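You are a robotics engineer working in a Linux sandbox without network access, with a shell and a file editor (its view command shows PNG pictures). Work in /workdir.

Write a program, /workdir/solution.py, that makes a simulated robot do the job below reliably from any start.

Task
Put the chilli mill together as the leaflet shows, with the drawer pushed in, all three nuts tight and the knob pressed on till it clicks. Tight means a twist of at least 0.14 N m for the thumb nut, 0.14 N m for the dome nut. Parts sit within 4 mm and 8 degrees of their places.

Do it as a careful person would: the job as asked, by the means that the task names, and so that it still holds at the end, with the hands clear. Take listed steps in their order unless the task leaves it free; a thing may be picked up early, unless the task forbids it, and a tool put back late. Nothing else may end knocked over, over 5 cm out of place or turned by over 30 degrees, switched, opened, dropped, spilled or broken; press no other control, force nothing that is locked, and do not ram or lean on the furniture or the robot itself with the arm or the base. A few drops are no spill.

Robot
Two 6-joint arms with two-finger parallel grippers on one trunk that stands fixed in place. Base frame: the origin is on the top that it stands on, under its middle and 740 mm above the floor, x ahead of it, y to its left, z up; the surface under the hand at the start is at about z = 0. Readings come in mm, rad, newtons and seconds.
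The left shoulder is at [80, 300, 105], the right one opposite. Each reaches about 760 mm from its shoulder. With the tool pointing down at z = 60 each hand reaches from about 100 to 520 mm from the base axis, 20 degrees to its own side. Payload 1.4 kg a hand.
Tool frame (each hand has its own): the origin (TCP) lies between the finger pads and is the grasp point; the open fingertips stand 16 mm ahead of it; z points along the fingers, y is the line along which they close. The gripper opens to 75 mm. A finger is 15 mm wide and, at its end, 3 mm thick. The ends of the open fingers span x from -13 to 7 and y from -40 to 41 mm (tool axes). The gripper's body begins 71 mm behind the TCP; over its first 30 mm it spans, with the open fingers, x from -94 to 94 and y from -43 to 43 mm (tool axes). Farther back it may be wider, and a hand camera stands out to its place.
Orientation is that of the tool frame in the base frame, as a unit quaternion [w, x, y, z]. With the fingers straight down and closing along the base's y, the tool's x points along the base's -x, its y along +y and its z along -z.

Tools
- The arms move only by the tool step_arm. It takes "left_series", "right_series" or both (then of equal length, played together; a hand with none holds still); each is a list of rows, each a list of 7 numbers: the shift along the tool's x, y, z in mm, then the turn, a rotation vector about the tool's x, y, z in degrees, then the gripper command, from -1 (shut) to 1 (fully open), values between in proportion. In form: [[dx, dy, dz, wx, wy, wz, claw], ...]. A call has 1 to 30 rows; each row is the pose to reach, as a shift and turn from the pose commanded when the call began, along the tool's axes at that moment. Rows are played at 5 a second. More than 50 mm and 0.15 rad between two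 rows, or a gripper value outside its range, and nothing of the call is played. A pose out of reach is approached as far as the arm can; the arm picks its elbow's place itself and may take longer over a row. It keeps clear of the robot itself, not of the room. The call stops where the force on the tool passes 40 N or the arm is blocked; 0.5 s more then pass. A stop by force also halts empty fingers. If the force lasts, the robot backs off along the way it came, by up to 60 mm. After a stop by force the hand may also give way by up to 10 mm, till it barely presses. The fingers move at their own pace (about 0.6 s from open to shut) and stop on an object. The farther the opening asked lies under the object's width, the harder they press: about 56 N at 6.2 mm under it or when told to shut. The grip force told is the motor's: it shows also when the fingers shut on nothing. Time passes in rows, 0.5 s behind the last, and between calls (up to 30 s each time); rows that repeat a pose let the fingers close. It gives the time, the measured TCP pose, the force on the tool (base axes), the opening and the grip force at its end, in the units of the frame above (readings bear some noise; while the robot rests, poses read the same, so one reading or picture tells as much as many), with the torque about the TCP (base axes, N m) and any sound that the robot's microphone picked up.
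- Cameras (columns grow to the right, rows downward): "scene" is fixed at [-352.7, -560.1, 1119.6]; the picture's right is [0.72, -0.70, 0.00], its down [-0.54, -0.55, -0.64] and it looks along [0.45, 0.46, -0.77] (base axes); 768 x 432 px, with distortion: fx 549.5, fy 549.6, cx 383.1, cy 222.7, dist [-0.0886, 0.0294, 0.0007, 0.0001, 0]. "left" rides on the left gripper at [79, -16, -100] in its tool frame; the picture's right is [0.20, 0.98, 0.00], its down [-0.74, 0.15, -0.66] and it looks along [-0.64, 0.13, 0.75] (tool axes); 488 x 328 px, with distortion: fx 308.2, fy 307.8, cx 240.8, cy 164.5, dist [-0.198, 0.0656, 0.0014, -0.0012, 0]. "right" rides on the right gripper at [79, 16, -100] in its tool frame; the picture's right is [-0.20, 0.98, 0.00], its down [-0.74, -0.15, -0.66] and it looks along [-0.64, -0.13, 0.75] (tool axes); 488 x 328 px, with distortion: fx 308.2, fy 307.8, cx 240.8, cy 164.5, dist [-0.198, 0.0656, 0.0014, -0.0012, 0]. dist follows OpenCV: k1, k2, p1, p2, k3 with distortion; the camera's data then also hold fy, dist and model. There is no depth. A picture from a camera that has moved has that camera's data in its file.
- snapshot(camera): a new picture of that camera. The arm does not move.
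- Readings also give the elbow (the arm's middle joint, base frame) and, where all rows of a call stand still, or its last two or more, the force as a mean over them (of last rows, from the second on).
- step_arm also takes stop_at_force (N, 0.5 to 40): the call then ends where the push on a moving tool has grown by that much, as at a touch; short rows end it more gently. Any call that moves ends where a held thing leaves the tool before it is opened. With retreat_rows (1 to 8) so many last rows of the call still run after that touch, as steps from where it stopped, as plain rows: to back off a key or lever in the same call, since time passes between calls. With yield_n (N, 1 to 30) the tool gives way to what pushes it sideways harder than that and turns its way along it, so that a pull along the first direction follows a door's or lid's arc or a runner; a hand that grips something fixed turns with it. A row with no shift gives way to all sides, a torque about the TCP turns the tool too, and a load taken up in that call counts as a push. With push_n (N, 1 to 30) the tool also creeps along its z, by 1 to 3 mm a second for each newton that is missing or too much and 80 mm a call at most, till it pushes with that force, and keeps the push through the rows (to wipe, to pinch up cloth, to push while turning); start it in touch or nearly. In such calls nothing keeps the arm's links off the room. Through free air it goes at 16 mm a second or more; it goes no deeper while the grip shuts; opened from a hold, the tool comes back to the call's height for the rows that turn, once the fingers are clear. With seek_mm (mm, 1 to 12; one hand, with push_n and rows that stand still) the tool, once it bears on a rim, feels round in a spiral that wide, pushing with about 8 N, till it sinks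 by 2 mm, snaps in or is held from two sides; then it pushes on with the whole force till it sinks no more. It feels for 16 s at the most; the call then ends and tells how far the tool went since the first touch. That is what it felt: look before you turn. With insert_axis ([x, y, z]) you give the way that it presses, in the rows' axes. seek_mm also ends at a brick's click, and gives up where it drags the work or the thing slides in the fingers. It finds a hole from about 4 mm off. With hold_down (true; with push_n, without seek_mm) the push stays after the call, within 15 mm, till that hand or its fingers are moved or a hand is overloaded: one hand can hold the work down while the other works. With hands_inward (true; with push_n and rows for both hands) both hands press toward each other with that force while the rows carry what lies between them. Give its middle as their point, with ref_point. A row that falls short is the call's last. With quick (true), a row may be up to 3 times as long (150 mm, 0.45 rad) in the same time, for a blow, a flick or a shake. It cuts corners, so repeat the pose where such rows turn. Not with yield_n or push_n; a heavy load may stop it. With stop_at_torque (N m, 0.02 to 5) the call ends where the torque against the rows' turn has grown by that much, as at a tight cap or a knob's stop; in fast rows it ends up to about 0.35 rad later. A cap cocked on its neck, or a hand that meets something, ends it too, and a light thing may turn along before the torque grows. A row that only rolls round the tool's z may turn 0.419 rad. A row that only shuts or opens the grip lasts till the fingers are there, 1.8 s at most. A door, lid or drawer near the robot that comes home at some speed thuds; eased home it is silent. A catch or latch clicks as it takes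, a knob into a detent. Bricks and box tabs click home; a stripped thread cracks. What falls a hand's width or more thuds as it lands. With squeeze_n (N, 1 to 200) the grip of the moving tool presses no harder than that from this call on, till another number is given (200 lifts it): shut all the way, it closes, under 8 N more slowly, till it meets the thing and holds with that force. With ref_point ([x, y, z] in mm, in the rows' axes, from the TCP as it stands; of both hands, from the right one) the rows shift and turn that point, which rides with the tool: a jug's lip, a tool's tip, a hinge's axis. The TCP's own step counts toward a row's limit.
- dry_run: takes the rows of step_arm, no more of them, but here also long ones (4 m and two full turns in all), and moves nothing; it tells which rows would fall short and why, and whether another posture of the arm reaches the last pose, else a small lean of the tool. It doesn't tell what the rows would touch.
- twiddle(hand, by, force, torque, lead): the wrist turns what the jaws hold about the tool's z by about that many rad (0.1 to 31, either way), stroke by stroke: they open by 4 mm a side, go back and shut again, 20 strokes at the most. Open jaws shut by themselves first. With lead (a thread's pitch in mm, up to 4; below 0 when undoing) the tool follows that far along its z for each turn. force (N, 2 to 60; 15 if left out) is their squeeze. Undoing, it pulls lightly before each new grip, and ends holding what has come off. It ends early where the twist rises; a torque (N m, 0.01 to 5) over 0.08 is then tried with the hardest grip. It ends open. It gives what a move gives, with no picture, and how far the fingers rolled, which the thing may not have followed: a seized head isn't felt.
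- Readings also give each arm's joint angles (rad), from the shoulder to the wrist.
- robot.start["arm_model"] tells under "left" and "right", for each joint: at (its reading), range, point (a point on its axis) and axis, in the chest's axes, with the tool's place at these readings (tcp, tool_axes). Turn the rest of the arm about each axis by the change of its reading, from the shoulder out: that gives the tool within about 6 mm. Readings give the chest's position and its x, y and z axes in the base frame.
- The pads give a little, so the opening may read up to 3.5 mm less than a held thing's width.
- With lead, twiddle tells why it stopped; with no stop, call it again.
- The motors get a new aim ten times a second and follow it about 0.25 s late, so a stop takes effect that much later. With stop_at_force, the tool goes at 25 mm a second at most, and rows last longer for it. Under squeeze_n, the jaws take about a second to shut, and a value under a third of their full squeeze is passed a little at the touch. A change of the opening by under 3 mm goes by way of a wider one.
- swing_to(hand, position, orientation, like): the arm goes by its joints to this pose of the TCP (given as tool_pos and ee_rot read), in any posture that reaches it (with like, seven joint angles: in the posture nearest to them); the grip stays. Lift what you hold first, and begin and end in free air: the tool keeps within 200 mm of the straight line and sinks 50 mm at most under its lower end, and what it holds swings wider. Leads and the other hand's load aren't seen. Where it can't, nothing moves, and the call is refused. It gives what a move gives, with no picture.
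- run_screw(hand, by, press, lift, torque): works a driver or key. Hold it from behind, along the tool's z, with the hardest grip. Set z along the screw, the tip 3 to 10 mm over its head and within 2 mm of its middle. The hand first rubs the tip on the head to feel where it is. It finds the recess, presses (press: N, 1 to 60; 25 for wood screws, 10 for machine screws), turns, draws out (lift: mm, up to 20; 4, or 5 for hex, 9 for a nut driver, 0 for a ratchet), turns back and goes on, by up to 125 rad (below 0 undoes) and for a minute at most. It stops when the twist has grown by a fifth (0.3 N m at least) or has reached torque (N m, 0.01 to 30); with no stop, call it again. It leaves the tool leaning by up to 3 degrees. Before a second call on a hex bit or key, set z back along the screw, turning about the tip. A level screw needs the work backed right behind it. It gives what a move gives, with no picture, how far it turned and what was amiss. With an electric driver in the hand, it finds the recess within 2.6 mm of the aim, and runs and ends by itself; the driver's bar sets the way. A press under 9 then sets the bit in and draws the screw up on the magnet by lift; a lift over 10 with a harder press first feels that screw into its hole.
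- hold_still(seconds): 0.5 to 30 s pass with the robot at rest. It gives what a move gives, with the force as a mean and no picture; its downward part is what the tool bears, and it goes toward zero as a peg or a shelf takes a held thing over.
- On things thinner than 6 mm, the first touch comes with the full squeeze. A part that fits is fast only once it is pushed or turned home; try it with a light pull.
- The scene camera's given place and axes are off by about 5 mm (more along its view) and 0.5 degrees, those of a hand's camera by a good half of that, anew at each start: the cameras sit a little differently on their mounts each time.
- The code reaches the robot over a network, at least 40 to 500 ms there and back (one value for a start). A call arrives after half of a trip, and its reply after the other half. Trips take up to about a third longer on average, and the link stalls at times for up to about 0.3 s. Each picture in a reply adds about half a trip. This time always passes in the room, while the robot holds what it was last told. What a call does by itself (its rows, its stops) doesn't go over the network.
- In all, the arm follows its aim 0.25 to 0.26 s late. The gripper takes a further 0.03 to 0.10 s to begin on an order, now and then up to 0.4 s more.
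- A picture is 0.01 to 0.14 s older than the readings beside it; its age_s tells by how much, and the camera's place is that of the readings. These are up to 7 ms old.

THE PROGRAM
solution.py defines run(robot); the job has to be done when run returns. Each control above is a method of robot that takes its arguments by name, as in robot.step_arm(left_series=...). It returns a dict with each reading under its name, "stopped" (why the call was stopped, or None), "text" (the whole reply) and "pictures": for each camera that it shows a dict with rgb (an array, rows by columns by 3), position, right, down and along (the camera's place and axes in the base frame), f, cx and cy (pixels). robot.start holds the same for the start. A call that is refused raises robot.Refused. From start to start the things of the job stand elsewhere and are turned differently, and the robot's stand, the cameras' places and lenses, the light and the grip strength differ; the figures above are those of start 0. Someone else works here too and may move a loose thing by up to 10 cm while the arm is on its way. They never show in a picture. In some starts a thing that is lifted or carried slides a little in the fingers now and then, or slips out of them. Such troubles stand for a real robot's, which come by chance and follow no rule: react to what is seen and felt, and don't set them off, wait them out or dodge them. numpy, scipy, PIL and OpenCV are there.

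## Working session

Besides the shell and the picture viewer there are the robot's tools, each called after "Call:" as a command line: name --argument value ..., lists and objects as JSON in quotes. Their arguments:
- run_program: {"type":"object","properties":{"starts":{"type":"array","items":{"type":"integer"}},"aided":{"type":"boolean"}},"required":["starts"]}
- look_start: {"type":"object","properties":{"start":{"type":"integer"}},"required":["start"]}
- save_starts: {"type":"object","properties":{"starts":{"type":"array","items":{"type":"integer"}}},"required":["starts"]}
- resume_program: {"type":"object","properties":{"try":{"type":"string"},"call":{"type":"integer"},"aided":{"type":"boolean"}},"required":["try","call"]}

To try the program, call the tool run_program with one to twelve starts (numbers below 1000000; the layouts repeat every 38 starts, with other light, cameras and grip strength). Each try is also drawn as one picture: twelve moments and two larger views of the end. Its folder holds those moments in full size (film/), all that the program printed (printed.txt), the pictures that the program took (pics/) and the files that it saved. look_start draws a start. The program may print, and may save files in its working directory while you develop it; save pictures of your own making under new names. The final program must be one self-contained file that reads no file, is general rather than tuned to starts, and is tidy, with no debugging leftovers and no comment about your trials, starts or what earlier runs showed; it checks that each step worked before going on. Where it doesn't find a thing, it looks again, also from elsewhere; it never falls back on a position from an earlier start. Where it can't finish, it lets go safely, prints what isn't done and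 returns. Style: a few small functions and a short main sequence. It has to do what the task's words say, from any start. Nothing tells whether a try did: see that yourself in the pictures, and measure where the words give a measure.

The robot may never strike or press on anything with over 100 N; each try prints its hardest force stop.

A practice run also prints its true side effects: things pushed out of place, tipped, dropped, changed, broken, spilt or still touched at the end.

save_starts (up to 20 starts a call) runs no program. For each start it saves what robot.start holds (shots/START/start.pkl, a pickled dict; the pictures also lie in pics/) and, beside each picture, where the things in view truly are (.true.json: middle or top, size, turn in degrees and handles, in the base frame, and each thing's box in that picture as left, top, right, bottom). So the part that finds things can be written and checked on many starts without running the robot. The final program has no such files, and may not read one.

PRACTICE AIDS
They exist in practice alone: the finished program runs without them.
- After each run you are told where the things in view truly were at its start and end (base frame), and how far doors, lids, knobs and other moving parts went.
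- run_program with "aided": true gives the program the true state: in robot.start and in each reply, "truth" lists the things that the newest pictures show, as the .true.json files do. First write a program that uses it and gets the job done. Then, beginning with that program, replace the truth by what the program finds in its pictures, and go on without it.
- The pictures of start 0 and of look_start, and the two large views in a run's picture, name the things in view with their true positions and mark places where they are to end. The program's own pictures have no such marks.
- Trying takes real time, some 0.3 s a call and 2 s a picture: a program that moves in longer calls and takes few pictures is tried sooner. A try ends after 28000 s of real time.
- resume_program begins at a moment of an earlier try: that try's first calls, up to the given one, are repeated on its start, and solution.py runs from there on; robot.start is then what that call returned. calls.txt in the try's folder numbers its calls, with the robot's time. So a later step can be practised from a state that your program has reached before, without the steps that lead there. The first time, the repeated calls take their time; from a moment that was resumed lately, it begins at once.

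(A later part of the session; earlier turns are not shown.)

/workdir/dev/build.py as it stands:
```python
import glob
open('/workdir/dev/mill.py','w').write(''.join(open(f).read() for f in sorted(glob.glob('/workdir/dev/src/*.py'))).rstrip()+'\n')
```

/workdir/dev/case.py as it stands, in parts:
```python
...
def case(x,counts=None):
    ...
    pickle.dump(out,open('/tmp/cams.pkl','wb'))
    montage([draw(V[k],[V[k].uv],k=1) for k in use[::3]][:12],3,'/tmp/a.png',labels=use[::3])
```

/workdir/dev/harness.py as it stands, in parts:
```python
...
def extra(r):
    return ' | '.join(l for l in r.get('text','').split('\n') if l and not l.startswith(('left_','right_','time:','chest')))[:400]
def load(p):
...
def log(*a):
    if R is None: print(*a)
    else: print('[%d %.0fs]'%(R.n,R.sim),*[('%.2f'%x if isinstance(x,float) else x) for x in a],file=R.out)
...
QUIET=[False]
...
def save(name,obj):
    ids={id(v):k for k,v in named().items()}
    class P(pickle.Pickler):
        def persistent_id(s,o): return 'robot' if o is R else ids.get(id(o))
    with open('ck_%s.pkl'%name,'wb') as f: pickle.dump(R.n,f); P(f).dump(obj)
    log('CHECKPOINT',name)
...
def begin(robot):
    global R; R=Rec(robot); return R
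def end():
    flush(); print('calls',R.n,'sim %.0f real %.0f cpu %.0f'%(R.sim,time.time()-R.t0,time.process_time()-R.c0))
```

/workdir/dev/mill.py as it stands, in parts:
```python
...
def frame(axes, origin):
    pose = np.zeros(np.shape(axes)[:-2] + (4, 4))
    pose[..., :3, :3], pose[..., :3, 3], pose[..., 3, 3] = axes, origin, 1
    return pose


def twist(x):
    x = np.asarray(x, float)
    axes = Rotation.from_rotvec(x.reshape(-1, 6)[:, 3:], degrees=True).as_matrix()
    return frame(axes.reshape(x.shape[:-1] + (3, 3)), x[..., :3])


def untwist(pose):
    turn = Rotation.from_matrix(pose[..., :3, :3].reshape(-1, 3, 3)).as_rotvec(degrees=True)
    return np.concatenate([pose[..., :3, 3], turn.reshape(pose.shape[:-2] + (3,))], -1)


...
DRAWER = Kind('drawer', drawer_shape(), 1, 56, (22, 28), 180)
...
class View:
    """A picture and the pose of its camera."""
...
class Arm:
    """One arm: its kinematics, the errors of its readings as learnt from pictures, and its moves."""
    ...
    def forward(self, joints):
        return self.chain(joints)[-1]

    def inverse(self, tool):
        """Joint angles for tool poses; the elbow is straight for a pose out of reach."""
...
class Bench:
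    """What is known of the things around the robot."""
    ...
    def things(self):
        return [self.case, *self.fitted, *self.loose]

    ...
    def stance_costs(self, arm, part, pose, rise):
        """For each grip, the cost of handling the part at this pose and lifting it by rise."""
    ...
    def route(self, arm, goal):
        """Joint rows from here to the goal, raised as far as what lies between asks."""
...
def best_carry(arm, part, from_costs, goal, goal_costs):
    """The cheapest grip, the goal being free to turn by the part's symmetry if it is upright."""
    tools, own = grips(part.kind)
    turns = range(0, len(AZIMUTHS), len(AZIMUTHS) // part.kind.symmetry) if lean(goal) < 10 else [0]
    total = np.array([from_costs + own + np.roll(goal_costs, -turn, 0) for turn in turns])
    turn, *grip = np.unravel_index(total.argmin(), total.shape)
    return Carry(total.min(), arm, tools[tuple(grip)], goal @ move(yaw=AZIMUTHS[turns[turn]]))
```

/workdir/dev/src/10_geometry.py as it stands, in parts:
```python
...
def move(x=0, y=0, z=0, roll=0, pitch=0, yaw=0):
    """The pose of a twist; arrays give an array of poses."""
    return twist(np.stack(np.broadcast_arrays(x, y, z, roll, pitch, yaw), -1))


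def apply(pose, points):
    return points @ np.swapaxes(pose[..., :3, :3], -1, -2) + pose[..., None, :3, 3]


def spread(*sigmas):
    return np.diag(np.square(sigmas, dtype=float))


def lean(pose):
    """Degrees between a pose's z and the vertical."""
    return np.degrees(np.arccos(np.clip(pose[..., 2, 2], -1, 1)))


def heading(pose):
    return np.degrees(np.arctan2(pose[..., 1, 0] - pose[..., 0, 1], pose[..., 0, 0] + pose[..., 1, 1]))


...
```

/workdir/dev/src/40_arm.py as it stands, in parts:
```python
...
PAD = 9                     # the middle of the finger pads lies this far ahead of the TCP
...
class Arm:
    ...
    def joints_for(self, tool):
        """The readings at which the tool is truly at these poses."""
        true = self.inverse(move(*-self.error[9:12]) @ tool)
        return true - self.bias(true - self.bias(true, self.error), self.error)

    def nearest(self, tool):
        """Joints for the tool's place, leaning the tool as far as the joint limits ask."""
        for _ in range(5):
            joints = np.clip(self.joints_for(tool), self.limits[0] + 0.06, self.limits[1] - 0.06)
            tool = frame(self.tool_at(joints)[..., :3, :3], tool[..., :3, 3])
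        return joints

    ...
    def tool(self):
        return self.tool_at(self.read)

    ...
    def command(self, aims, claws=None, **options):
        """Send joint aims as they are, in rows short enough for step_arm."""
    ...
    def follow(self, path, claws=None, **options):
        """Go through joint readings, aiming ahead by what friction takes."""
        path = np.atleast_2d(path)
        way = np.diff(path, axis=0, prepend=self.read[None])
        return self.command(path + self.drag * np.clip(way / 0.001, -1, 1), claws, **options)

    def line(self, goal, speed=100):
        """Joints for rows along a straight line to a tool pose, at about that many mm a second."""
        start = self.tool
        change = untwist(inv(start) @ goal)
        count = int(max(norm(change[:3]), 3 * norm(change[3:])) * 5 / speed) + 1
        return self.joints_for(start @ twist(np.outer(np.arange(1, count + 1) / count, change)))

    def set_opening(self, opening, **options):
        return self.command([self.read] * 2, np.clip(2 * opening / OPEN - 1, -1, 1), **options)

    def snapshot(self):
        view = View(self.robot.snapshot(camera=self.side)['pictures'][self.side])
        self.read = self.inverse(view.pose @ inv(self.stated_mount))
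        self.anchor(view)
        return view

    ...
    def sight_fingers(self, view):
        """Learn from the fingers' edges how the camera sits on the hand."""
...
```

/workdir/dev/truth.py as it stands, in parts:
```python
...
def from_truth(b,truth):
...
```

```bash
cd /workdir; paste -d'\n' /dev/null; cat runs/008_start3/out.txt runs/008_start2/out.txt
```

```text
[2 4s]   text: left joints allow a turn about the tool's z of: [2.094, -1.92]
[2 4s] route miss [-3.87 10.76  2.47  5.66  7.5  -2.93]
[3 5s]   text: left joints allow a turn about the tool's z of: [2.094, -2.094]
[3 5s] A [-4.38  1.98  6.83 -0.5  -0.46 -2.51] [-1.75 -0.61 -2.87]
[4 7s]   text: left joints allow a turn about the tool's z of: [2.094, -2.094]
[4 7s] A [-6.11  0.03  5.89  0.96 -3.62  2.44] [-1.97 -0.25 -1.97]
[5 8s]   text: left joints allow a turn about the tool's z of: [2.094, -2.094]
[5 8s] A [ 1.13  0.96  1.82 -0.74  2.12  4.41] [ 0.2   0.19 -0.89]
[6 10s]   text: left joints allow a turn about the tool's z of: [2.094, -2.094]
[6 10s] A [-3.18 -5.09 14.32 -5.2  -1.92 -0.25] [-1.69  0.55 -2.3 ]
[7 12s]   text: left joints allow a turn about the tool's z of: [2.094, -2.094]
[7 12s] B [-4.17  1.63  6.48  3.63 -2.34  0.  ] [-1.99  0.43 -2.96]
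[8 14s]   text: left joints allow a turn about the tool's z of: [2.094, -2.094]
[8 14s] B [-0.53 -2.24  8.99 -2.42 -0.99 -0.29] [-0.72  0.75 -1.87]
[9 16s]   text: left joints allow a turn about the tool's z of: [2.094, -2.094]
[9 16s] B [-2.45 -1.51  8.25 -2.58 -6.23 -4.44] [-0.61  0.54 -1.86]
[10 18s]   text: left joints allow a turn about the tool's z of: [2.094, -2.094]
[10 18s] B [-5.63 -1.35  7.57 -0.24 -4.07 -1.87] [-1.99 -0.11 -1.9 ]
[11 19s]   text: left joints allow a turn about the tool's z of: [2.094, -2.094]
[11 19s] C [ 2.08 -4.53 10.96 -4.36  0.41 -2.11] [-0.27  1.29 -1.5 ]
[12 21s]   text: left joints allow a turn about the tool's z of: [2.094, -1.92]
[12 21s] C [ 2.39  2.76  3.68 -0.8   0.66  5.45] [ 0.73  0.76 -2.13]
[13 23s]   text: left joints allow a turn about the tool's z of: [2.094, -1.92]
[13 23s] C [ 0.71  0.02 10.12 -5.37 -0.69  0.47] [ 0.11  0.5  -2.82]
[14 24s]   text: left joints allow a turn about the tool's z of: [2.094, -2.094]
[14 24s] C [ 2.41  4.21  2.1  -1.9   4.45  3.13] [ 0.62 -0.2  -2.08]
[15 27s]   text: left joints allow a turn about the tool's z of: [2.094, -2.094]
[15 27s] D [ 4.22  5.87  5.99 -2.25  3.74  1.05] [ 0.95  0.52 -3.9 ]
[16 30s]   text: left joints allow a turn about the tool's z of: [2.094, -2.094]
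[16 30s] D [5.7  1.08 1.56 0.03 5.12 2.31] [ 1.    1.07 -0.91]
[17 32s]   text: left joints allow a turn about the tool's z of: [2.094, -2.094]
[17 32s] D [ 3.49  4.36 -4.37  4.38  2.46 -0.76] [ 0.76  0.5  -0.56]
[18 35s]   text: left joints allow a turn about the tool's z of: [2.094, -2.094]
[18 35s] D [ 2.88 -0.53 11.52 -3.31  2.86  1.31] [-0.17  1.25 -3.24]
[19 37s]   text: left joints allow a turn about the tool's z of: [2.618, -1.745]
[19 37s] route miss [-2.13  1.6  10.73  0.62  0.74 12.86]
[20 38s]   text: left joints allow a turn about the tool's z of: [2.443, -1.745]
[20 38s] A [-2.79  1.08 11.69 -2.8  -0.47  1.1 ] [-2.04  0.69 -3.46]
[21 40s]   text: left joints allow a turn about the tool's z of: [2.618, -1.745]
[21 40s] A [-1.96 -2.91 15.04 -3.79 -1.67  0.37] [-2.22  1.46 -3.06]
[22 41s]   text: left joints allow a turn about the tool's z of: [2.443, -1.745]
[22 41s] A [ 1.35 -4.75 10.69 -5.77 -1.76  0.46] [-0.39  1.37 -1.26]
[23 43s]   text: left joints allow a turn about the tool's z of: [2.443, -1.745]
[23 43s] A [-3.45  3.55 -4.84  3.45  0.2   2.9 ] [-0.47 -1.03  0.11]
[24 45s]   text: left joints allow a turn about the tool's z of: [2.618, -1.745]
[24 45s] B [-2.04  0.04  9.4   1.57 -2.53  0.38] [-2.09  1.49 -2.57]
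[25 47s]   text: left joints allow a turn about the tool's z of: [2.443, -1.745]
[25 47s] B [ 2.2   1.4   5.2   1.66 -1.07 -1.61] [-0.58  1.66 -1.88]
[26 49s]   text: left joints allow a turn about the tool's z of: [2.443, -1.745]
[26 49s] B [-2.3  -2.44  8.61 -0.57  2.26  2.42] [-2.17  0.49 -1.52]
[27 51s]   text: left joints allow a turn about the tool's z of: [2.618, -1.745]
[27 51s] B [ 0.7  -2.73 10.06 -1.03 -4.12 -3.44] [-1.05  1.98 -1.82]
[28 52s]   text: left joints allow a turn about the tool's z of: [2.443, -1.745]
[28 52s] C [ 1.2  -2.41 11.08 -3.4  -0.8   3.74] [-0.93  1.74 -2.16]
[29 54s]   text: left joints allow a turn about the tool's z of: [2.618, -1.745]
[29 54s] C [ 3.39  1.    3.57  2.27 -0.86  3.16] [-0.11  1.99 -1.33]
[30 56s]   text: left joints allow a turn about the tool's z of: [2.618, -1.745]
[30 56s] C [ 3.14  2.43  3.42 -0.32  4.36  3.57] [-0.2   0.82 -1.7 ]
[31 57s]   text: left joints allow a turn about the tool's z of: [2.618, -1.745]
[31 57s] C [ 2.14  1.11  7.65 -2.22  1.56  0.87] [-0.58  1.17 -2.37]
[32 60s]   text: left joints allow a turn about the tool's z of: [2.443, -1.745]
[32 60s] D [-0.42 -1.81 -0.69 -0.01 -2.   -0.45] [0.2  0.05 0.76]
[33 63s]   text: left joints allow a turn about the tool's z of: [2.443, -1.745]
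[33 63s] D [ 3.39  0.91  6.3  -1.84  3.17  0.47] [-0.32  1.13 -1.96]
[34 65s]   text: left joints allow a turn about the tool's z of: [2.443, -1.745]
[34 65s] D [ 2.11  2.37  5.48  0.48 -0.72 -0.03] [-0.44  1.49 -2.24]
[35 68s]   text: left joints allow a turn about the tool's z of: [2.443, -1.745]
[35 68s] D [ 1.78 -0.49 -1.14  0.19  0.26 -0.67] [0.51 0.26 0.46]
[2 4s]   text: left joints allow a turn about the tool's z of: [2.094, -2.094]
[2 4s] route miss [-4.08  1.53 19.54  4.96  8.52  4.92]
[3 5s]   text: left joints allow a turn about the tool's z of: [2.094, -2.094]
[3 5s] A [-1.94 -7.22 10.64 -3.64 -1.25 -0.82] [-1.45  0.79 -0.47]
[4 7s]   text: left joints allow a turn about the tool's z of: [2.094, -2.094]
[4 7s] A [ 1.89 -1.97 16.1  -1.07  4.78  5.4 ] [-1.47  1.95 -4.37]
[5 8s]   text: left joints allow a turn about the tool's z of: [2.094, -1.92]
[5 8s] A [-0.34 -2.31 10.68 -8.5   0.7   4.16] [ 0.   -0.11 -1.89]
[6 10s]   text: left joints allow a turn about the tool's z of: [2.094, -2.094]
[6 10s] A [-0.29 -1.9   8.59 -2.    3.21  5.89] [-0.99  0.55 -1.9 ]
[7 12s]   text: left joints allow a turn about the tool's z of: [2.094, -2.094]
[7 12s] B [-1.04 -0.61 13.33 -4.84  0.86 -1.45] [-1.09  0.33 -3.66]
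[8 14s]   text: left joints allow a turn about the tool's z of: [2.094, -2.094]
[8 14s] B [ 2.01 -4.89 16.12 -7.65  2.49  3.25] [-0.42  1.25 -2.77]
[9 16s]   text: left joints allow a turn about the tool's z of: [2.094, -2.094]
[9 16s] B [ 0.72 -0.49  9.42 -4.68  0.13 -1.03] [-0.11  0.44 -2.46]
[10 18s]   text: left joints allow a turn about the tool's z of: [2.094, -2.094]
[10 18s] B [-1.79 -1.1   8.48 -5.11 -0.03 -0.94] [-0.7  -0.31 -1.9 ]
[11 19s]   text: left joints allow a turn about the tool's z of: [2.094, -2.094]
[11 19s] C [ 2.44  2.09  5.81 -3.    6.11  5.12] [ 0.13  0.09 -2.4 ]
[12 21s]   text: left joints allow a turn about the tool's z of: [2.094, -1.92]
[12 21s] C [-1.38  3.71  8.27 -3.59  2.25  1.21] [-0.67 -0.54 -3.73]
[13 22s]   text: left joints allow a turn about the tool's z of: [2.094, -1.92]
[13 22s] C [ 1.06  0.37 14.86 -4.77  1.86 -0.74] [-0.69  0.9  -4.52]
[14 24s]   text: left joints allow a turn about the tool's z of: [2.094, -2.094]
[14 24s] C [ 3.76  0.33  6.85 -1.78  3.86  6.53] [ 0.42  1.19 -2.18]
[15 27s]   text: left joints allow a turn about the tool's z of: [2.094, -2.094]
[15 27s] D [ 0.06  0.76  6.27 -1.1   0.66  0.47] [-0.46  0.42 -2.2 ]
[16 29s]   text: left joints allow a turn about the tool's z of: [2.094, -2.094]
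[16 29s] D [ 0.47 -4.56  6.14 -3.44 -1.09  1.51] [-0.09  0.77 -0.01]
[17 32s]   text: left joints allow a turn about the tool's z of: [2.094, -2.094]
[17 32s] D [ 0.22 -1.17 11.23 -3.73 -2.14 -0.95] [-0.34  1.   -2.86]
[18 35s]   text: left joints allow a turn about the tool's z of: [2.094, -2.094]
[18 35s] D [ 2.19 -2.8   8.24  1.53  0.42  3.19] [-0.57  2.05 -1.74]
[19 36s]   text: left joints allow a turn about the tool's z of: [2.443, -1.745]
[19 36s] route miss [ 5.34 -0.02 16.34 -5.    3.93 18.04]
[20 38s]   text: left joints allow a turn about the tool's z of: [2.443, -1.745]
[20 38s] A [ 2.29  1.32  7.73 -3.31  3.42  7.88] [-0.44  1.09 -2.46]
[21 40s]   text: left joints allow a turn about the tool's z of: [2.618, -1.745]
[21 40s] A [ 0.47 -3.74 15.91 -7.76  1.07  0.67] [-1.42  1.26 -2.96]
[22 41s]   text: left joints allow a turn about the tool's z of: [2.618, -1.745]
[22 41s] A [-1.4   5.11  2.27  0.86  0.19 -0.92] [-0.79 -0.03 -2.26]
[23 43s]   text: left joints allow a turn about the tool's z of: [2.443, -1.745]
[23 43s] A [ 0.57  3.22  5.18 -1.71  0.5  -1.62] [-0.47  0.47 -2.39]
[24 45s]   text: left joints allow a turn about the tool's z of: [2.443, -1.745]
[24 45s] B [-0.22  0.52  8.1   1.21 -0.4   2.02] [-1.59  1.49 -2.37]
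[25 47s]   text: left joints allow a turn about the tool's z of: [2.443, -1.745]
[25 47s] B [ 2.62 -1.26 12.85 -4.74  1.19  2.93] [-0.88  1.86 -2.98]
[26 49s]   text: left joints allow a turn about the tool's z of: [2.443, -1.745]
[26 49s] B [-2.66 -1.78 15.33 -7.41 -3.23 -5.25] [-1.67  0.69 -3.42]
[27 51s]   text: left joints allow a turn about the tool's z of: [2.618, -1.745]
[27 51s] B [ 0.82  0.07 13.81 -6.94 -1.13 -1.72] [-0.85  1.28 -3.61]
[28 52s]   text: left joints allow a turn about the tool's z of: [2.443, -1.745]
[28 52s] C [ 1.48  9.75 -5.55  7.22  4.78  0.71] [-0.33 -0.06 -1.76]
[29 54s]   text: left joints allow a turn about the tool's z of: [2.618, -1.745]
[29 54s] C [ 3.58  8.19  0.74 -0.03  7.58  4.22] [ 0.09  0.09 -2.83]
[30 55s]   text: left joints allow a turn about the tool's z of: [2.618, -1.745]
[30 55s] C [ 2.11  4.92  6.04 -0.68  4.71  3.92] [-0.8   0.82 -3.2 ]
[31 57s]   text: left joints allow a turn about the tool's z of: [2.618, -1.745]
[31 57s] C [-1.48  1.6  12.1  -5.22  2.23  1.05] [-1.68  0.37 -3.67]
[32 60s]   text: left joints allow a turn about the tool's z of: [2.443, -1.745]
[32 60s] D [-0.88 -0.66 12.31 -3.45 -0.73 -3.55] [-1.7   1.05 -3.04]
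[33 62s]   text: left joints allow a turn about the tool's z of: [2.443, -1.745]
[33 62s] D [ 0.1   0.51  4.29 -3.57  2.07 -2.49] [-0.32 -0.27 -1.26]
[34 65s]   text: left joints allow a turn about the tool's z of: [2.443, -1.745]
[34 65s] D [ 2.36  2.92 -5.97  1.25  0.13 -1.02] [ 1.36 -0.21  0.66]
[35 68s]   text: left joints allow a turn about the tool's z of: [2.443, -1.745]
[35 68s] D [ 2.5  -2.63 12.52  0.87  3.33  1.07] [-2.19  2.36 -2.54]
```

```bash
cd /workdir; sed -i "s/if l and not l.startswith(('left_','right_','time:','chest'))/if l and not l.startswith(('left_','right_','time:','chest','left joints','right joints'))/" dev/harness.py; cat > /tmp/t3.py <<'E'
import sys; sys.path.insert(0,'/workdir/dev')
import harness as H
from mill import *
L=H.load('/workdir/runs/008_start3')
class R: start=L[0][2]
a=Arm(R,'left'); print(L[3][2]['text'])
for n,k,r,dt in L[1:20]:
    P=frame(Rotation.from_quat(np.roll(r['left_ee_rot'],-1)).as_matrix(),r['left_tool_pos']); q=a.inverse(P)
    if n=='swing_to': C=frame(Rotation.from_quat(np.roll(k['orientation'],-1)).as_matrix(),k['position'])
    else: C=C@twist(k['left_series'][-1][:6])
    aim=a.inverse(C); Q=a.forward(q+1e-5*np.eye(6)); J=np.c_[(Q-P)[:,:3,3]/1e-5/1000,np.radians(untwist(Q@inv(P))[:,3:])/1e-5]
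    tau=J@np.r_[r['left_contact_force'],r['left_wrist_torque']]
    j=np.array(r['left_joint angles'])[[0,1,3,4,5,6]]
    print(((aim-q)*1000).round(0),tau,((q-a.read-(j-np.array(R.start['arm_model']['left']['at'])[[0,1,3,4,5,6]])*[-1,1,1,1,-1,-1])*1000).round(1),round(dt,1))
E
python /tmp/t3.py
```

```text
time: 5.1
left_tool_pos: [314.3, 9.8, 211.8]
left_ee_rot: [0.235, 0.371, 0.893, -0.097]
left_contact_force: [0.4, 0.7, 1.0]
left_wrist_torque: [-0.08, -0.03, -0.06]
left_width: 74.9
left_gripper_force: 0.0
left_joint angles: [0.86, 0.176, 0.0, 1.321, 1.131, 1.607, 0.061]
left_elbow: [103.2, 250.6, 366.3]
right_tool_pos: [398.6, -292.5, 122.4]
right_ee_rot: [-0.005, 0.003, 1.0, 0.009]
right_contact_force: [-0.7, 0.2, -0.6]
right_wrist_torque: [-0.01, 0.01, -0.03]
right_width: 75.0
right_gripper_force: 0.1
right_joint angles: [0.012, 0.445, 0.0, 1.29, 1.417, 1.553, 0.017]
right_elbow: [188.9, -299.0, 343.1]
left joints allow a turn about the tool's z of: [2.094, -2.094]
chest position: [0.1, 0.1, 105.0]
chest axes: [[1.0, 0.0, 0.0], [0.0, 1.0, 0.0], [0.0, 0.0, 1.0]]
[ 0.  1. -1.  1. -2. -0.] [-0.12  0.06  0.16  0.11  0.03 -0.  ] [-0.1 -0.6  0.3  0.6  1.1  0.9] 1.3
[ -2. -31.  20. -26. -26. -11.] [ 0.18 -0.41 -1.08 -0.79 -0.1   0.07] [ 0.   2.2 -2.2  3.   1.3  0.8] 2.6
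[ -2.  18.  15.  20. -18. -11.] [ 0.23 -0.47 -0.36 -0.1  -0.07  0.07] [-0.2  0.2  0.4  0.1 -0.8 -2.1] 1.6
[  0.  20.  16.  19. -14. -16.] [-0.09 -0.48 -0.43 -0.14  0.04  0.03] [-0.6  0.4 -1.2  0.8 -2.1  0.2] 2.3
[ -7.  19.  20.  21. -20. -18.] [ 0.49 -0.59 -0.37 -0.03 -0.21  0.04] [-0.6  2.  -1.4  2.1 -1.2  0.5] 1.6
[ -3.  25.   8.  25. -16. -14.] [ 0.07 -0.27 -0.15 -0.   -0.01  0.06] [ 0.5 -1.5  2.4 -2.1 -0.5  0.2] 1.8
[ -2.  18.  16.  16. -16. -14.] [-0.07 -0.4  -0.08  0.15  0.02  0.04] [ 0.5  0.3  0.3  0.1 -0.5  0.2] 2.2
[ -5.  22.  13.  22. -17. -14.] [ 0.18 -0.58 -0.34  0.02 -0.06  0.06] [ 0.3 -1.2  1.  -1.   0.2 -1.9] 2.6
[ -4.  22.  14.  23. -12. -10.] [ 0.42 -0.52 -0.36 -0.05 -0.17  0.1 ] [-0.9 -0.3  0.1 -1.2 -2.  -1.7] 2.2
[ -0.  21.  14.  20. -14. -12.] [ 0.15 -0.32 -0.44 -0.27 -0.05  0.07] [-0.   1.7 -1.6  1.5 -1.4 -1.2] 2.5
[ -8.  25.  11.  24. -18. -12.] [ 0.27  0.   -0.11 -0.12 -0.12  0.07] [-0.4 -0.4  2.  -1.4 -1.8 -3.1] 2.3
[ -8.  17.  18.  21. -19. -19.] [-0.06 -0.21 -0.14 -0.03  0.05  0.01] [-1.3  0.  -1.1  0.9 -0.9  0.8] 2.0
[ -7.  20.  12.  25. -17. -14.] [ 0.09  0.01 -0.24 -0.28 -0.02  0.07] [-1.3 -0.9  0.9 -1.  -0.3 -0.3] 2.1
[ -8.  16.  20.  22. -22. -17.] [ 0.27 -0.34 -0.15  0.04 -0.08  0.06] [-0.5  1.3 -1.3 -1.   0.3 -0.8] 1.6
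[-4. -6. -6.  2. -4. -1.] [ 0.17  0.23  0.03 -0.15 -0.05  0.01] [ 0.1  1.1 -0.1  0.5  0.2 -0.4] 3.8
[-6. -1. -2. -0. -5. -2.] [-0.09 -0.04  0.29  0.33  0.03  0.03] [-0.3 -0.5 -0.7  1.1  0.1 -0.2] 3.3
[-3. -4.  4. -4. -2.  1.] [-0.05 -0.25 -0.55 -0.39  0.    0.  ] [-0.2  2.1 -1.9  2.3  0.7 -0.7] 3.4
[ -3.   1. -12.   3.  -3.  -1.] [-0.09  0.21  0.34  0.19  0.04 -0.02] [-0.8 -0.9  3.  -2.4  1.1  1.1] 3.0
[  8.  18.  11.  19. -19. -27.] [ 0.31 -0.31 -0.28 -0.08 -0.12  0.04] [-0.9 -0.2 -0.2 -0.8 -1.1  0.7] 2.5
```

```bash
cd /workdir/dev/src && python - <<'E'
s=open('40_arm.py').read()
s=s.replace('''    def set_opening(''','''    def reach(self, goal, within=2.5, speed=100, tries=3):
        """Go straight to a tool pose; what is left over is made up with a run-up from above."""
        self.follow(self.line(goal, speed))
        joints, trim = self.joints_for(goal), np.array([0, 0, -0.006, 0.002, 0, 0])
        for _ in range(tries):
            if norm(apply(self.tool - goal, np.array([0, 0, PAD])) * (1, 1, 0.6)) < within:
                break
            away = np.array([np.sign(self.read[0] - joints[0]), -1, -1, -1, *np.sign(self.read - joints)[4:]])
            self.command([joints + away * (self.drag + (0.008, *[0.012] * 5))] * 2 + [joints + trim - away * self.drag])
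            trim += 0.5 * (joints - self.read) * (0, 1, 1, 1, 0, 0)

    def set_opening(''')
open('40_arm.py','w').write(s)
E
cat > 70_skills.py <<'E'
# ---------------------------------------------------------------- handling

def look(bench, arm):
    """A picture from the hand, its camera placed by the case if that shows."""
    view = arm.snapshot()
    if not arm.load and arm.opening > 25:
        arm.sight_fingers(view)
    arm.sight(view, [bench.case], bench.things()[1:])
    return view


def travel(bench, arm, tool):
    arm.follow(bench.route(arm, arm.joints_for(tool)))


def track(bench, view, part, sigma):
    """Correct a resting part's pose from a picture; tell whether it was seen."""
    prior = spread(sigma, sigma, 2, 1.5, 1.5, 1.5 * sigma)
    pose, fit = fit_thing(view, part, prior, bench.things())
    if fit.support > 0.3:
        part.pose = pose
    return fit.support > 0.3


def regard_load(bench, arm, view):
    """Correct the grip from a picture; tell whether the load was seen."""
    prior = spread(2.5, 0.4, 2.5, 0.5, 4, 0.5)
    prior[3:, 3:] += 9 * np.outer(arm.grip[:3, 2], arm.grip[:3, 2])
    pose, fit = fit_thing(view, arm.load, prior, bench.things(), arm.tool @ move(z=PAD))
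    if fit.support > 0.3:
        arm.load.pose, arm.grip = pose, inv(arm.tool) @ pose
    return fit.support > 0.3


def plan(bench, part, goal, rise):
    return min((best_carry(arm, part, bench.stance_costs(arm, part, part.pose, 30),
                           goal, bench.stance_costs(arm, part, goal, rise)) for arm in bench.arms),
               key=lambda carry: carry.cost)


def take(bench, part, carry, squeeze=200):
    arm = carry.arm
    arm.set_opening(part.kind.width + 26)
    travel(bench, arm, move(z=15) @ part.pose @ carry.tool @ move(z=-40))
    track(bench, look(bench, arm), part, 5)
    arm.reach(move(z=2) @ part.pose @ carry.tool, tries=0)
    track(bench, look(bench, arm), part, 2)
    arm.reach(part.pose @ carry.tool, within=2)
    off = untwist(inv(part.pose @ carry.tool) @ arm.tool)
    arm.set_opening(0, squeeze_n=squeeze)
    arm.load, arm.grip = part, inv(carry.tool @ twist(off * (1, 0, 1, 0, 1, 0)))
    arm.follow(arm.line(move(z=30) @ arm.tool))
    regard_load(bench, arm, look(bench, arm))


def align(bench, arm, pose, within, tries=3):
    """Bring the load to a pose in the air, by sight."""
    for _ in range(tries):
        arm.reach(pose @ inv(arm.grip), within, speed=60)
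        regard_load(bench, arm, look(bench, arm))
        if norm((arm.load.pose - pose)[:3, 3] * (1, 1, 0.4)) < 1.3 * within:
            return True
    return False


def let_go(bench, arm, gap=7):
    part, arm.load = arm.load, None
    arm.set_opening(part.kind.width + 2 * gap)
    arm.follow(arm.line(move(z=5) @ arm.tool @ move(z=-35)))


E
cd .. && cat >> harness.py <<'E'
def trace(*names):
    """log calls of mill functions"""
    def wrapf(n,f):
        def g(*a,**k):
            r=f(*a,**k); log(n,[x.kind.name for x in a if isinstance(x,mill.Thing) and x.kind],'->',r if not isinstance(r,mill.Carry) else '%s %.1f tilt %.0f az %.0f'%(r.arm.side,r.cost,180-mill.lean(r.tool),np.degrees(np.arctan2(*(-(r.goal@r.tool)[1::-1,0]))))); return r
        return g
    for n in names: setattr(mill,n,wrapf(n,getattr(mill,n)))
_ft=mill.fit_thing
def fit_thing(view,thing,*a,**k):
    p,f=_ft(view,thing,*a,**k)
    if not QUIET[0]: log('   fit',thing.kind.name if thing.kind else '','s%.2f l%d'%(f.support,f.length),f.twist,'at',p[:3,3],'lean %.1f yaw %.1f'%(mill.lean(p),mill.heading(p)))
    return p,f
mill.fit_thing=fit_thing
_sight=mill.Arm.sight
def sight(s,*a,**k):
    f=_sight(s,*a,**k)
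    if f.length: log('   sight',s.side,'s%.2f l%d'%(f.support,f.length),f.twist)
    return f
mill.Arm.sight=sight
def state(a,tag=''):
    r=R.last; log(tag,'tcp',a.tool[:3,3],'w',a.opening,'F',np.array(r.get(a.side+'_contact_force',[])),'T',np.array(r.get(a.side+'_wrist_torque',[])),*(('load',a.load.pose[:3,3],'lean %.1f'%mill.lean(a.load.pose)) if a.load else ()))
def truth(name):
    for t in R.last.get('truth',[]):
        if name in t['name']: log('   TRUTH',t['name'],t['centre'],t['yaw'],t['tilt'])
E
python build.py; cd ..; cat > solution.py <<'E'
import os; os.environ['OPENBLAS_NUM_THREADS']='1'
import sys; sys.path.insert(0,'/workdir/dev')
import harness as H; from harness import log,state
H.trace('plan','align')
from truth import *
def run(robot):
    b=Bench(H.begin(robot)); from_truth(b,robot.start['truth'])
    try: go(b)
    finally: H.end()
def go(b):
    C=b.case.pose
    for a,sg in zip(b.arms,(1,-1)):
        for p,az,t in (((0,90,170),-30,25),((-60,60,170),0,25),((40,110,170),-80,15)):
            a.follow(b.route(a,a.nearest(C@move(p[0],sg*p[1],p[2],yaw=az*sg)@move(pitch=180-t)))); look(b,a)
        a.follow(b.route(a,a.nearest(move(300,sg*330,260)@move(pitch=150))))
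    H.save('cal',b)
    part=[p for p in b.loose if p.kind is DRAWER][0]; goal=C@move(-105,0,23)
    c=plan(b,part,goal,30); a=c.arm; take(b,part,c); state(a)
    pre=goal@move(-22,0,1)
    travel(b,a,move(z=20)@pre@inv(a.grip)); regard_load(b,a,look(b,a))
    align(b,a,pre,1.2); state(a); H.save('d1',b)
    a.follow(a.line(goal@move(15)@inv(a.grip),30)); state(a); regard_load(b,a,look(b,a)); H.truth('drawer')
    let_go(b,a); track(b,look(b,a),part,3); H.truth('drawer'); H.save('d2',b)
E
```

```text
(no output)
```

Call:
run_program --starts '[3]' --aided true

```text
start 3: the program ran to its end; ended at 62 s after 48 calls; force stops 0; side effects: none; picture: runs/009_start3/film.png
truly, at the start (base frame, mm): mill drawer middle [356.0, 293.0, 31.0], turned -19.0 degrees; burr spindle middle [395.0, 155.0, 71.0], turned -90.0 degrees; burr ring middle [426.0, 21.0, 19.0], turned 124.0 degrees; mill hopper middle [413.0, -183.0, 39.0], turned -13.0 degrees; hopper lid middle [136.0, 112.0, 11.0], turned 91.0 degrees; spacer ring middle [445.0, 148.0, 16.0], turned 170.0 degrees; mill crank middle [240.0, -268.0, 23.0], turned -57.0 degrees; thumb nut middle [188.0, 11.0, 18.0], turned 27.0 degrees; thumb nut middle [438.0, -76.0, 18.0], turned 5.0 degrees; dome nut middle [142.0, -85.0, 10.0], turned 4.0 degrees; crank knob middle [402.0, -328.0, 28.0], turned -103.0 degrees; yellow drumette middle [270.0, -499.0, 19.0], turned -2.0 degrees; oblong dish middle [270.0, -500.0, 6.0], turned 180.0 degrees; mill case middle [310.0, 10.0, 59.0], turned -90.0 degrees; white prep board middle [335.0, 10.0, 5.0], turned -90.0 degrees; red drumette middle [270.0, -562.0, 18.0], turned 176.0 degrees
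truly, at the end (base frame, mm): mill drawer middle [197.0, 7.0, 48.0], turned -93.0 degrees; burr spindle middle [395.0, 155.0, 71.0], turned -90.0 degrees; burr ring middle [426.0, 21.0, 19.0], turned 124.0 degrees; mill hopper middle [413.0, -183.0, 39.0], turned -13.0 degrees; hopper lid middle [136.0, 112.0, 11.0], turned 91.0 degrees; spacer ring middle [445.0, 148.0, 16.0], turned 170.0 degrees; mill crank middle [240.0, -268.0, 23.0], turned -57.0 degrees; thumb nut middle [438.0, -76.0, 18.0], turned 5.0 degrees; dome nut middle [142.0, -85.0, 10.0], turned 4.0 degrees; crank knob middle [402.0, -328.0, 28.0], turned -103.0 degrees; mill case middle [310.0, 10.0, 59.0], turned -90.0 degrees; white prep board middle [335.0, 10.0, 5.0], turned -90.0 degrees; yellow drumette middle [270.0, -499.0, 19.0], turned -2.0 degrees; oblong dish middle [270.0, -500.0, 6.0], turned 180.0 degrees; red drumette middle [270.0, -562.0, 18.0], turned 176.0 degrees; leaflet middle [621.0, -2.0, 133.0], turned -90.0 degrees
calls 48 sim 62 real 136 cpu 6
```

```bash
cd /workdir; cat > dev/ov.py <<'E'
import sys,glob,cv2,numpy as np
run=sorted(glob.glob('/workdir/runs/%s*'%sys.argv[1]))[-1]; fs=sorted(glob.glob(run+'/ov/*.jpg'))
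a=sys.argv[2:]; crop=None; cols=3; sc=.55
if a and a[0]=='z': crop=1; a=a[1:]; sc=1; 
if a and a[0]=='f': a=a[1:]; sc=.8; cols=2
if a and ':' in a[0]:
    lo,hi=map(int,a[0].split(':')); fs=[f for f in fs if lo<=int(f.split('/')[-1][:-4])<=hi][-12:]
elif a and a[0].startswith('-'): fs=fs[int(a[0]):]
elif a: fs=[run+'/ov/%03d.jpg'%int(n) for n in a]
else: fs=fs[-9:]
ims=[]
for f in fs:
    im=cv2.imread(f)
    if crop and im.shape[1]<1000: im=im[200:600,250:750]
    im=cv2.resize(im,(500,400) if crop else (int(976*sc),int(656*sc)),interpolation=cv2.INTER_AREA); cv2.putText(im,f.split('/')[-1][:-4],(3,16),0,.6,(0,255,255),2); ims.append(im)
while len(ims)%cols: ims.append(ims[0]*0)
cv2.imwrite('/tmp/a.png',np.vstack([np.hstack(ims[i:i+cols]) for i in range(0,len(ims),cols)]))
E
cat runs/009*/out.txt; python dev/ov.py 009
```

```text
[3 3s]    sight left s0.67 l1201 [-2.57  2.45 -0.32 -0.87  0.04  0.61]
[5 5s]    sight left s0.66 l1105 [-0.82  0.66 -1.12  0.04  0.04  0.11]
[7 9s]    sight left s0.56 l1345 [ 0.52 -2.17  1.65  0.1   0.35  0.56]
[11 15s]    sight right s0.72 l1271 [ 1.66 -4.64  1.08 -1.19  1.21  0.55]
[13 17s]    sight right s0.69 l1114 [-0.67 -0.45 -0.54  0.07  0.12 -0.03]
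[15 20s]    sight right s0.61 l1410 [ 0.44  1.7   0.03 -0.31  0.2  -0.21]
[16 24s] CHECKPOINT cal
[16 24s] plan ['drawer'] -> left 0.0 tilt 8 az -0
[19 28s]    fit drawer s0.68 l1425 [ 1.06  2.09 -3.18  0.97  0.74  0.01] at [354.98 290.15   6.76] lean 1.2 yaw 71.0
[21 30s]    fit drawer s0.65 l1900 [ 1.17  0.87  0.21 -0.17 -0.34 -0.02] at [356.26 290.96   6.96] lean 0.9 yaw 71.0
[26 34s]    fit drawer s0.64 l1885 [ 0.89  0.14 -1.24  0.22  0.04 -0.18] at [356.37 289.65  36.46] lean 0.7 yaw 71.0
[26 34s]  tcp [356.43 288.47  66.94] w 55.10 F [] T [] load [356.37 289.65  36.46] lean 0.7
[28 39s]    sight left s0.38 l766 [ 0.76 -1.95  2.85 -0.12  0.08  0.88]
[28 39s]    fit drawer s0.63 l1886 [-0.05 -0.02 -0.04  0.09 -0.21  0.01] at [184.8   18.37  52.88] lean 1.3 yaw 1.3
[33 45s]    sight left s0.31 l553 [ 0.75 -1.81  0.58  0.2   0.01  0.32]
[33 45s]    fit drawer s0.57 l1888 [-0.01  0.05  0.03  0.19 -0.66  0.  ] at [191.47   9.54  36.12] lean 1.2 yaw 0.1
[38 51s]    sight left s0.33 l553 [ 1.18 -0.33  0.89 -0.01  0.2  -0.2 ]
[38 51s]    fit drawer s0.55 l1890 [ 0.01  0.01 -0.1   0.05 -0.17 -0.03] at [192.64   7.32  37.18] lean 1.2 yaw -0.1
[43 57s]    sight left s0.28 l465 [-0.13 -0.53 -0.14  0.08  0.03 -0.26]
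[43 57s]    fit drawer s0.56 l1890 [-0.01 -0.01  0.05  0.03 -0.04  0.04] at [192.     7.39  37.22] lean 1.0 yaw 0.1
[43 57s] align [] -> False
[43 57s]  tcp [190.85   7.45  67.65] w 55.10 F [] T [] load [192.     7.39  37.22] lean 1.0
[43 57s] CHECKPOINT d1
[44 59s]  tcp [199.04  10.38  73.75] w 55.10 F [-8.5  2.   3.3] T [-0.13 -0.46 -0.11] load [197.23  10.47  43.35] lean 4.7
[45 59s]    sight left s0.36 l659 [-4.63  0.29 -2.63  0.34 -0.48 -1.38]
[45 59s]    fit drawer s0.56 l1900 [-0.05 -0.02 -0.03 -0.16 -0.54 -0.04] at [192.2    9.89  39.2 ] lean 4.8 yaw -3.9
[45 59s]    TRUTH mill drawer [201.0, 7.0, 58.0] -93.00 5
[48 62s]    sight left s0.54 l1098 [ 2.4   1.42 -1.24 -0.13 -0.05  0.78]
[48 62s]    fit drawer s0.42 l1535 [-2.86 -1.32 -6.76  0.51 -3.9   0.86] at [190.72   8.65  31.99] lean 1.2 yaw -3.0
[48 62s]    TRUTH mill drawer [197.0, 7.0, 48.0] -93.00 6
[48 62s] CHECKPOINT d2
```

View /tmp/a.png

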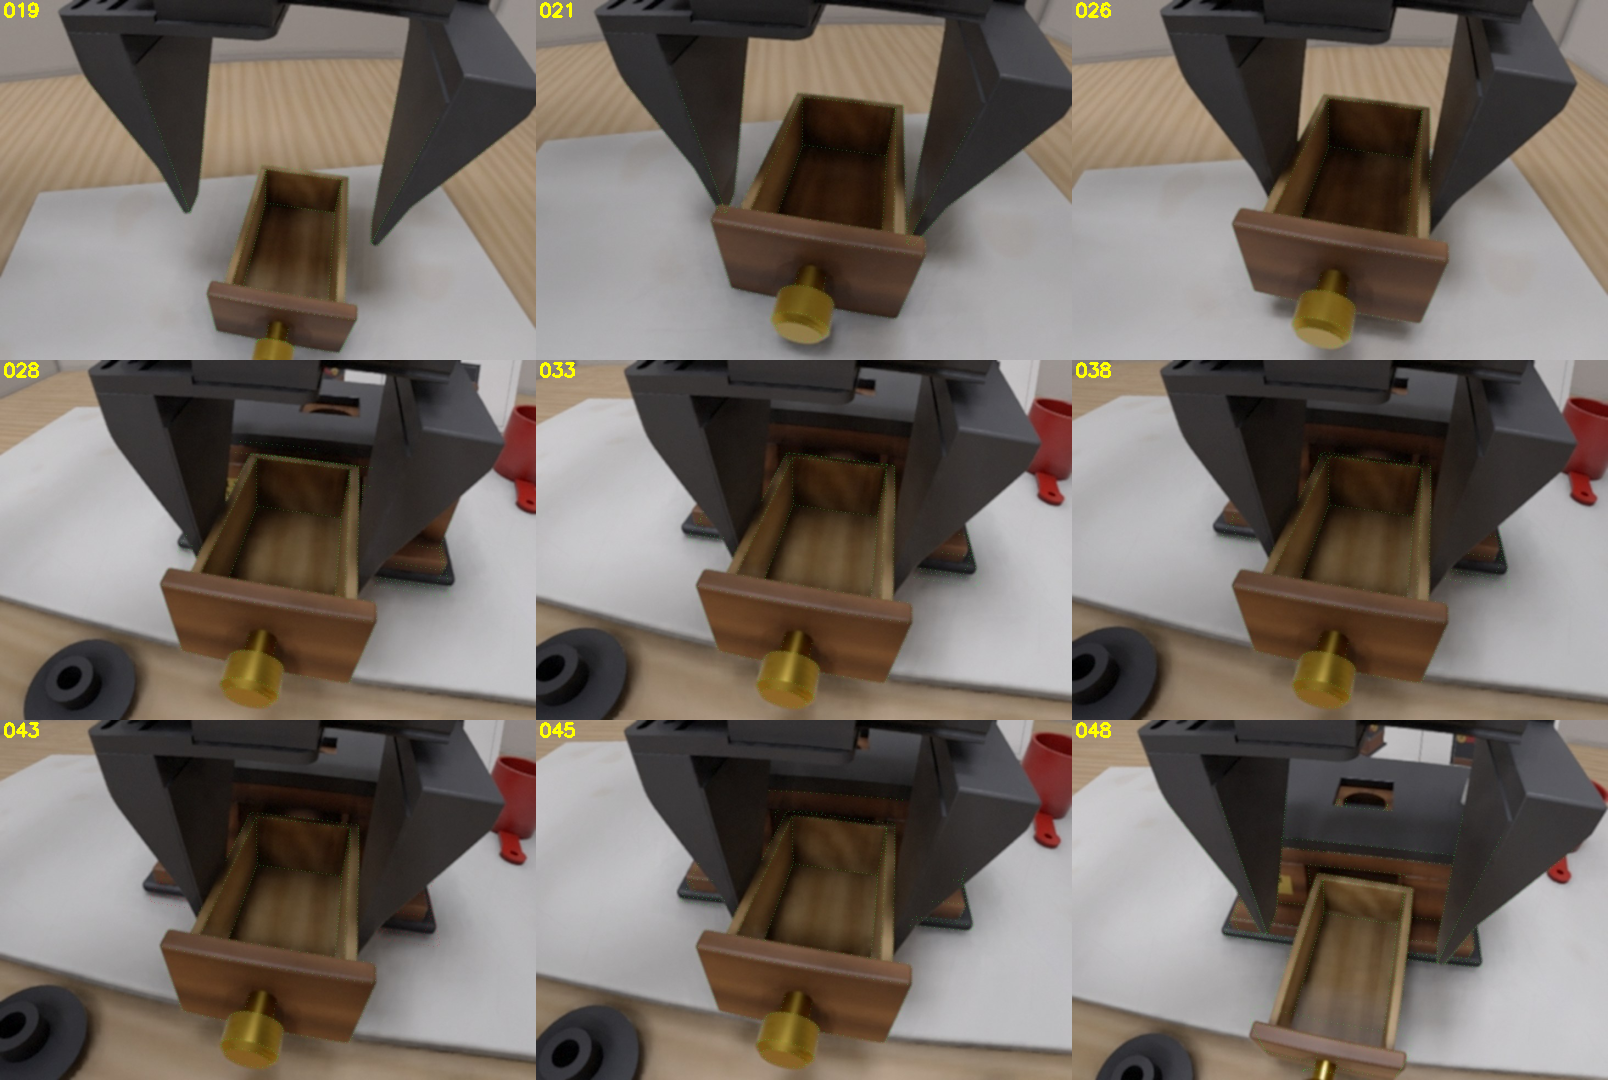

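```bash
cd /workdir; cat > /tmp/t3.py <<'E'
import sys,glob; sys.path.insert(0,'/workdir/dev')
import harness as H
from mill import *
L=H.load(glob.glob('/workdir/runs/%s*'%sys.argv[1])[0]); lo,hi=map(int,sys.argv[2:4]); s=sys.argv[4]
class R: start=L[0][2]
a=Arm(R,s); q0=a.read
for i,(n,k,r,dt) in enumerate(L[1:hi],1):
    if n=='swing_to' and k['hand']==s: C=frame(Rotation.from_quat(np.roll(k['orientation'],-1)).as_matrix(),k['position'])
    elif s+'_series' in k: C=C@twist(k[s+'_series'][-1][:6])
    elif n=='snapshot' and k['camera']==s and i>lo:
        Pc=View(r['pictures'][s]).pose@inv(a.stated_mount); print(i,'   pic-read',(Pc-P)[:3,3],(a.inverse(Pc)-q)*1000,round(dt,1)); continue
    else: continue
    P=frame(Rotation.from_quat(np.roll(r[s+'_ee_rot'],-1)).as_matrix(),r[s+'_tool_pos']); q=a.inverse(P)
    if i>=lo: print(i,'aim-q',((a.inverse(C)-q)*1000).round(0),'moved',((q-q0)*1000).round(0),P[:3,3],round(dt,1))
    q0=q
print(q)
E
python /tmp/t3.py 009 17 45 left
```

```text
17 aim-q [-0.  1. -5.  3. -2.  8.] moved [ 0. -1.  5. -3.  2. -8.] [296.2 329.2 258.8] 1.1
18 aim-q [ -9.  18.  14. -21. -22. -41.] moved [ -131.   394.   275.  -181.  -188. -1333.] [346.3 282.8  93.5] 3.3
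19    pic-read [ 0.95  0.59 -0.18] [ 1.1   0.2   0.21 -2.89 -2.25 -6.99] 1.8
20 aim-q [  7.  17.  17. -35. -19.  -5.] moved [  13.   70.  143. -193.  -17.  -25.] [349.2 289.1  38.7] 1.6
21    pic-read [ 1.79  0.73 -0.26] [ 2.1   2.24 -1.88 -5.94 -0.23  3.67] 1.3
22 aim-q [  8. -20.  16. -21.  16.  13.] moved [  4.  -3.   7. -28.   4.  16.] [353.4 289.8  37.6] 1.2
23 aim-q [  7.  20.  19.  19. -21. -14.] moved [ 1.  1. -9.  3.  1. -2.] [355.7 289.9  39.5] 1.5
24 aim-q [ 1. -1. -0. -3. -1. -1.] moved [-1.  1.  0.  3.  1.  1.] [354.7 289.5  39.2] 2.2
25 aim-q [  0. -22. -24.  33.   1.   2.] moved [ -0. -29. -85. 105.  -1.  -2.] [357.1 289.7  68. ] 2.8
26    pic-read [-1.34  0.03 -0.  ] [ 0.62  0.93 -0.81  6.    0.94  2.14] 1.5
27 aim-q [  1.  19.   6. -43.  -5.   9.] moved [-1113.    77.  -143.    93.    23.   119.] [185.7  17.9  81.7] 8.4
28    pic-read [ 1.4  -2.25 -0.3 ] [  0.63   1.07  -0.75 -10.04  -0.06   0.2 ] 2.0
29 aim-q [ -5.  26.  28. -55. -17.  19.] moved [ -4.  21.  36. -68.  -3.  15.] [187.8  13.3  66.2] 2.8
30 aim-q [ 7. 28. 14. 29. 21. 17.] moved [  0.  -1.   8. -42.  -2.   3.] [191.8   6.5  64.1] 3.9
31 aim-q [ 7. 27. 19. 27. 21. 15.] moved [-0.  4. -5.  6. -0.  1.] [191.7   6.5  64.2] 4.2
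32 aim-q [ 9. 25. 26. 25. 24. 17.] moved [-2.  4. -6.  2. -3. -2.] [192.    5.6  64.2] 4.3
33    pic-read [0.35 0.16 0.01] [ 1.44 -0.51  0.64 -1.13  0.82  2.92] 2.0
34 aim-q [  7.  28. -20.  21.  28.  16.] moved [ 3.  2. -4.  3.  7.  5.] [192.2   5.4  64.7] 3.4
35 aim-q [ 7. 22. 26. 18. 25. 17.] moved [-0.  6. -8.  5.  3. -0.] [192.1   4.5  64.8] 3.7
36 aim-q [ 8. 23. 28. 24. 24. 19.] moved [-0. -1.  3. -8.  1. -2.] [192.4   3.3  64.3] 4.4
37 aim-q [ 8. 25. 30. 27. 24. 19.] moved [-0. -0.  1. -0. -0. -0.] [192.3   3.4  64.2] 4.5
38    pic-read [ 0.28  0.04 -0.06] [ 0.61  0.22 -0.04 -0.55 -0.24  1.5 ] 2.0
39 aim-q [ 6. 25. 30. 24. 27. -9.] moved [ 1.  1. -1.  1.  2.  1.] [192.3   3.4  64.2] 3.2
40 aim-q [ 7. 27. 23. 27. 27. 16.] moved [-0. -2.  1. -1.  1. -2.] [192.1   3.2  64.5] 4.5
41 aim-q [ 7. 31. 26. 29. 27. 18.] moved [ 0. -0.  1. -0. -0. -2.] [192.1   3.2  64.4] 4.4
42 aim-q [ 7. 33. 30. 29. 26. 16.] moved [ 0.  1. -2.  3.  1.  2.] [191.9   3.5  64.4] 4.4
43    pic-read [ 0.16  0.03 -0.13] [ 0.2   0.83 -0.53  0.39 -0.58 -0.34] 2.1
44 aim-q [ 36.  41. -19. -42. -56.   6.] moved [ 65.  53. -79.  72.  86. 104.] [200.4   6.7  70. ] 7.0
[-1.03 -1.27  1.45  1.38 -0.03 -0.96]
```

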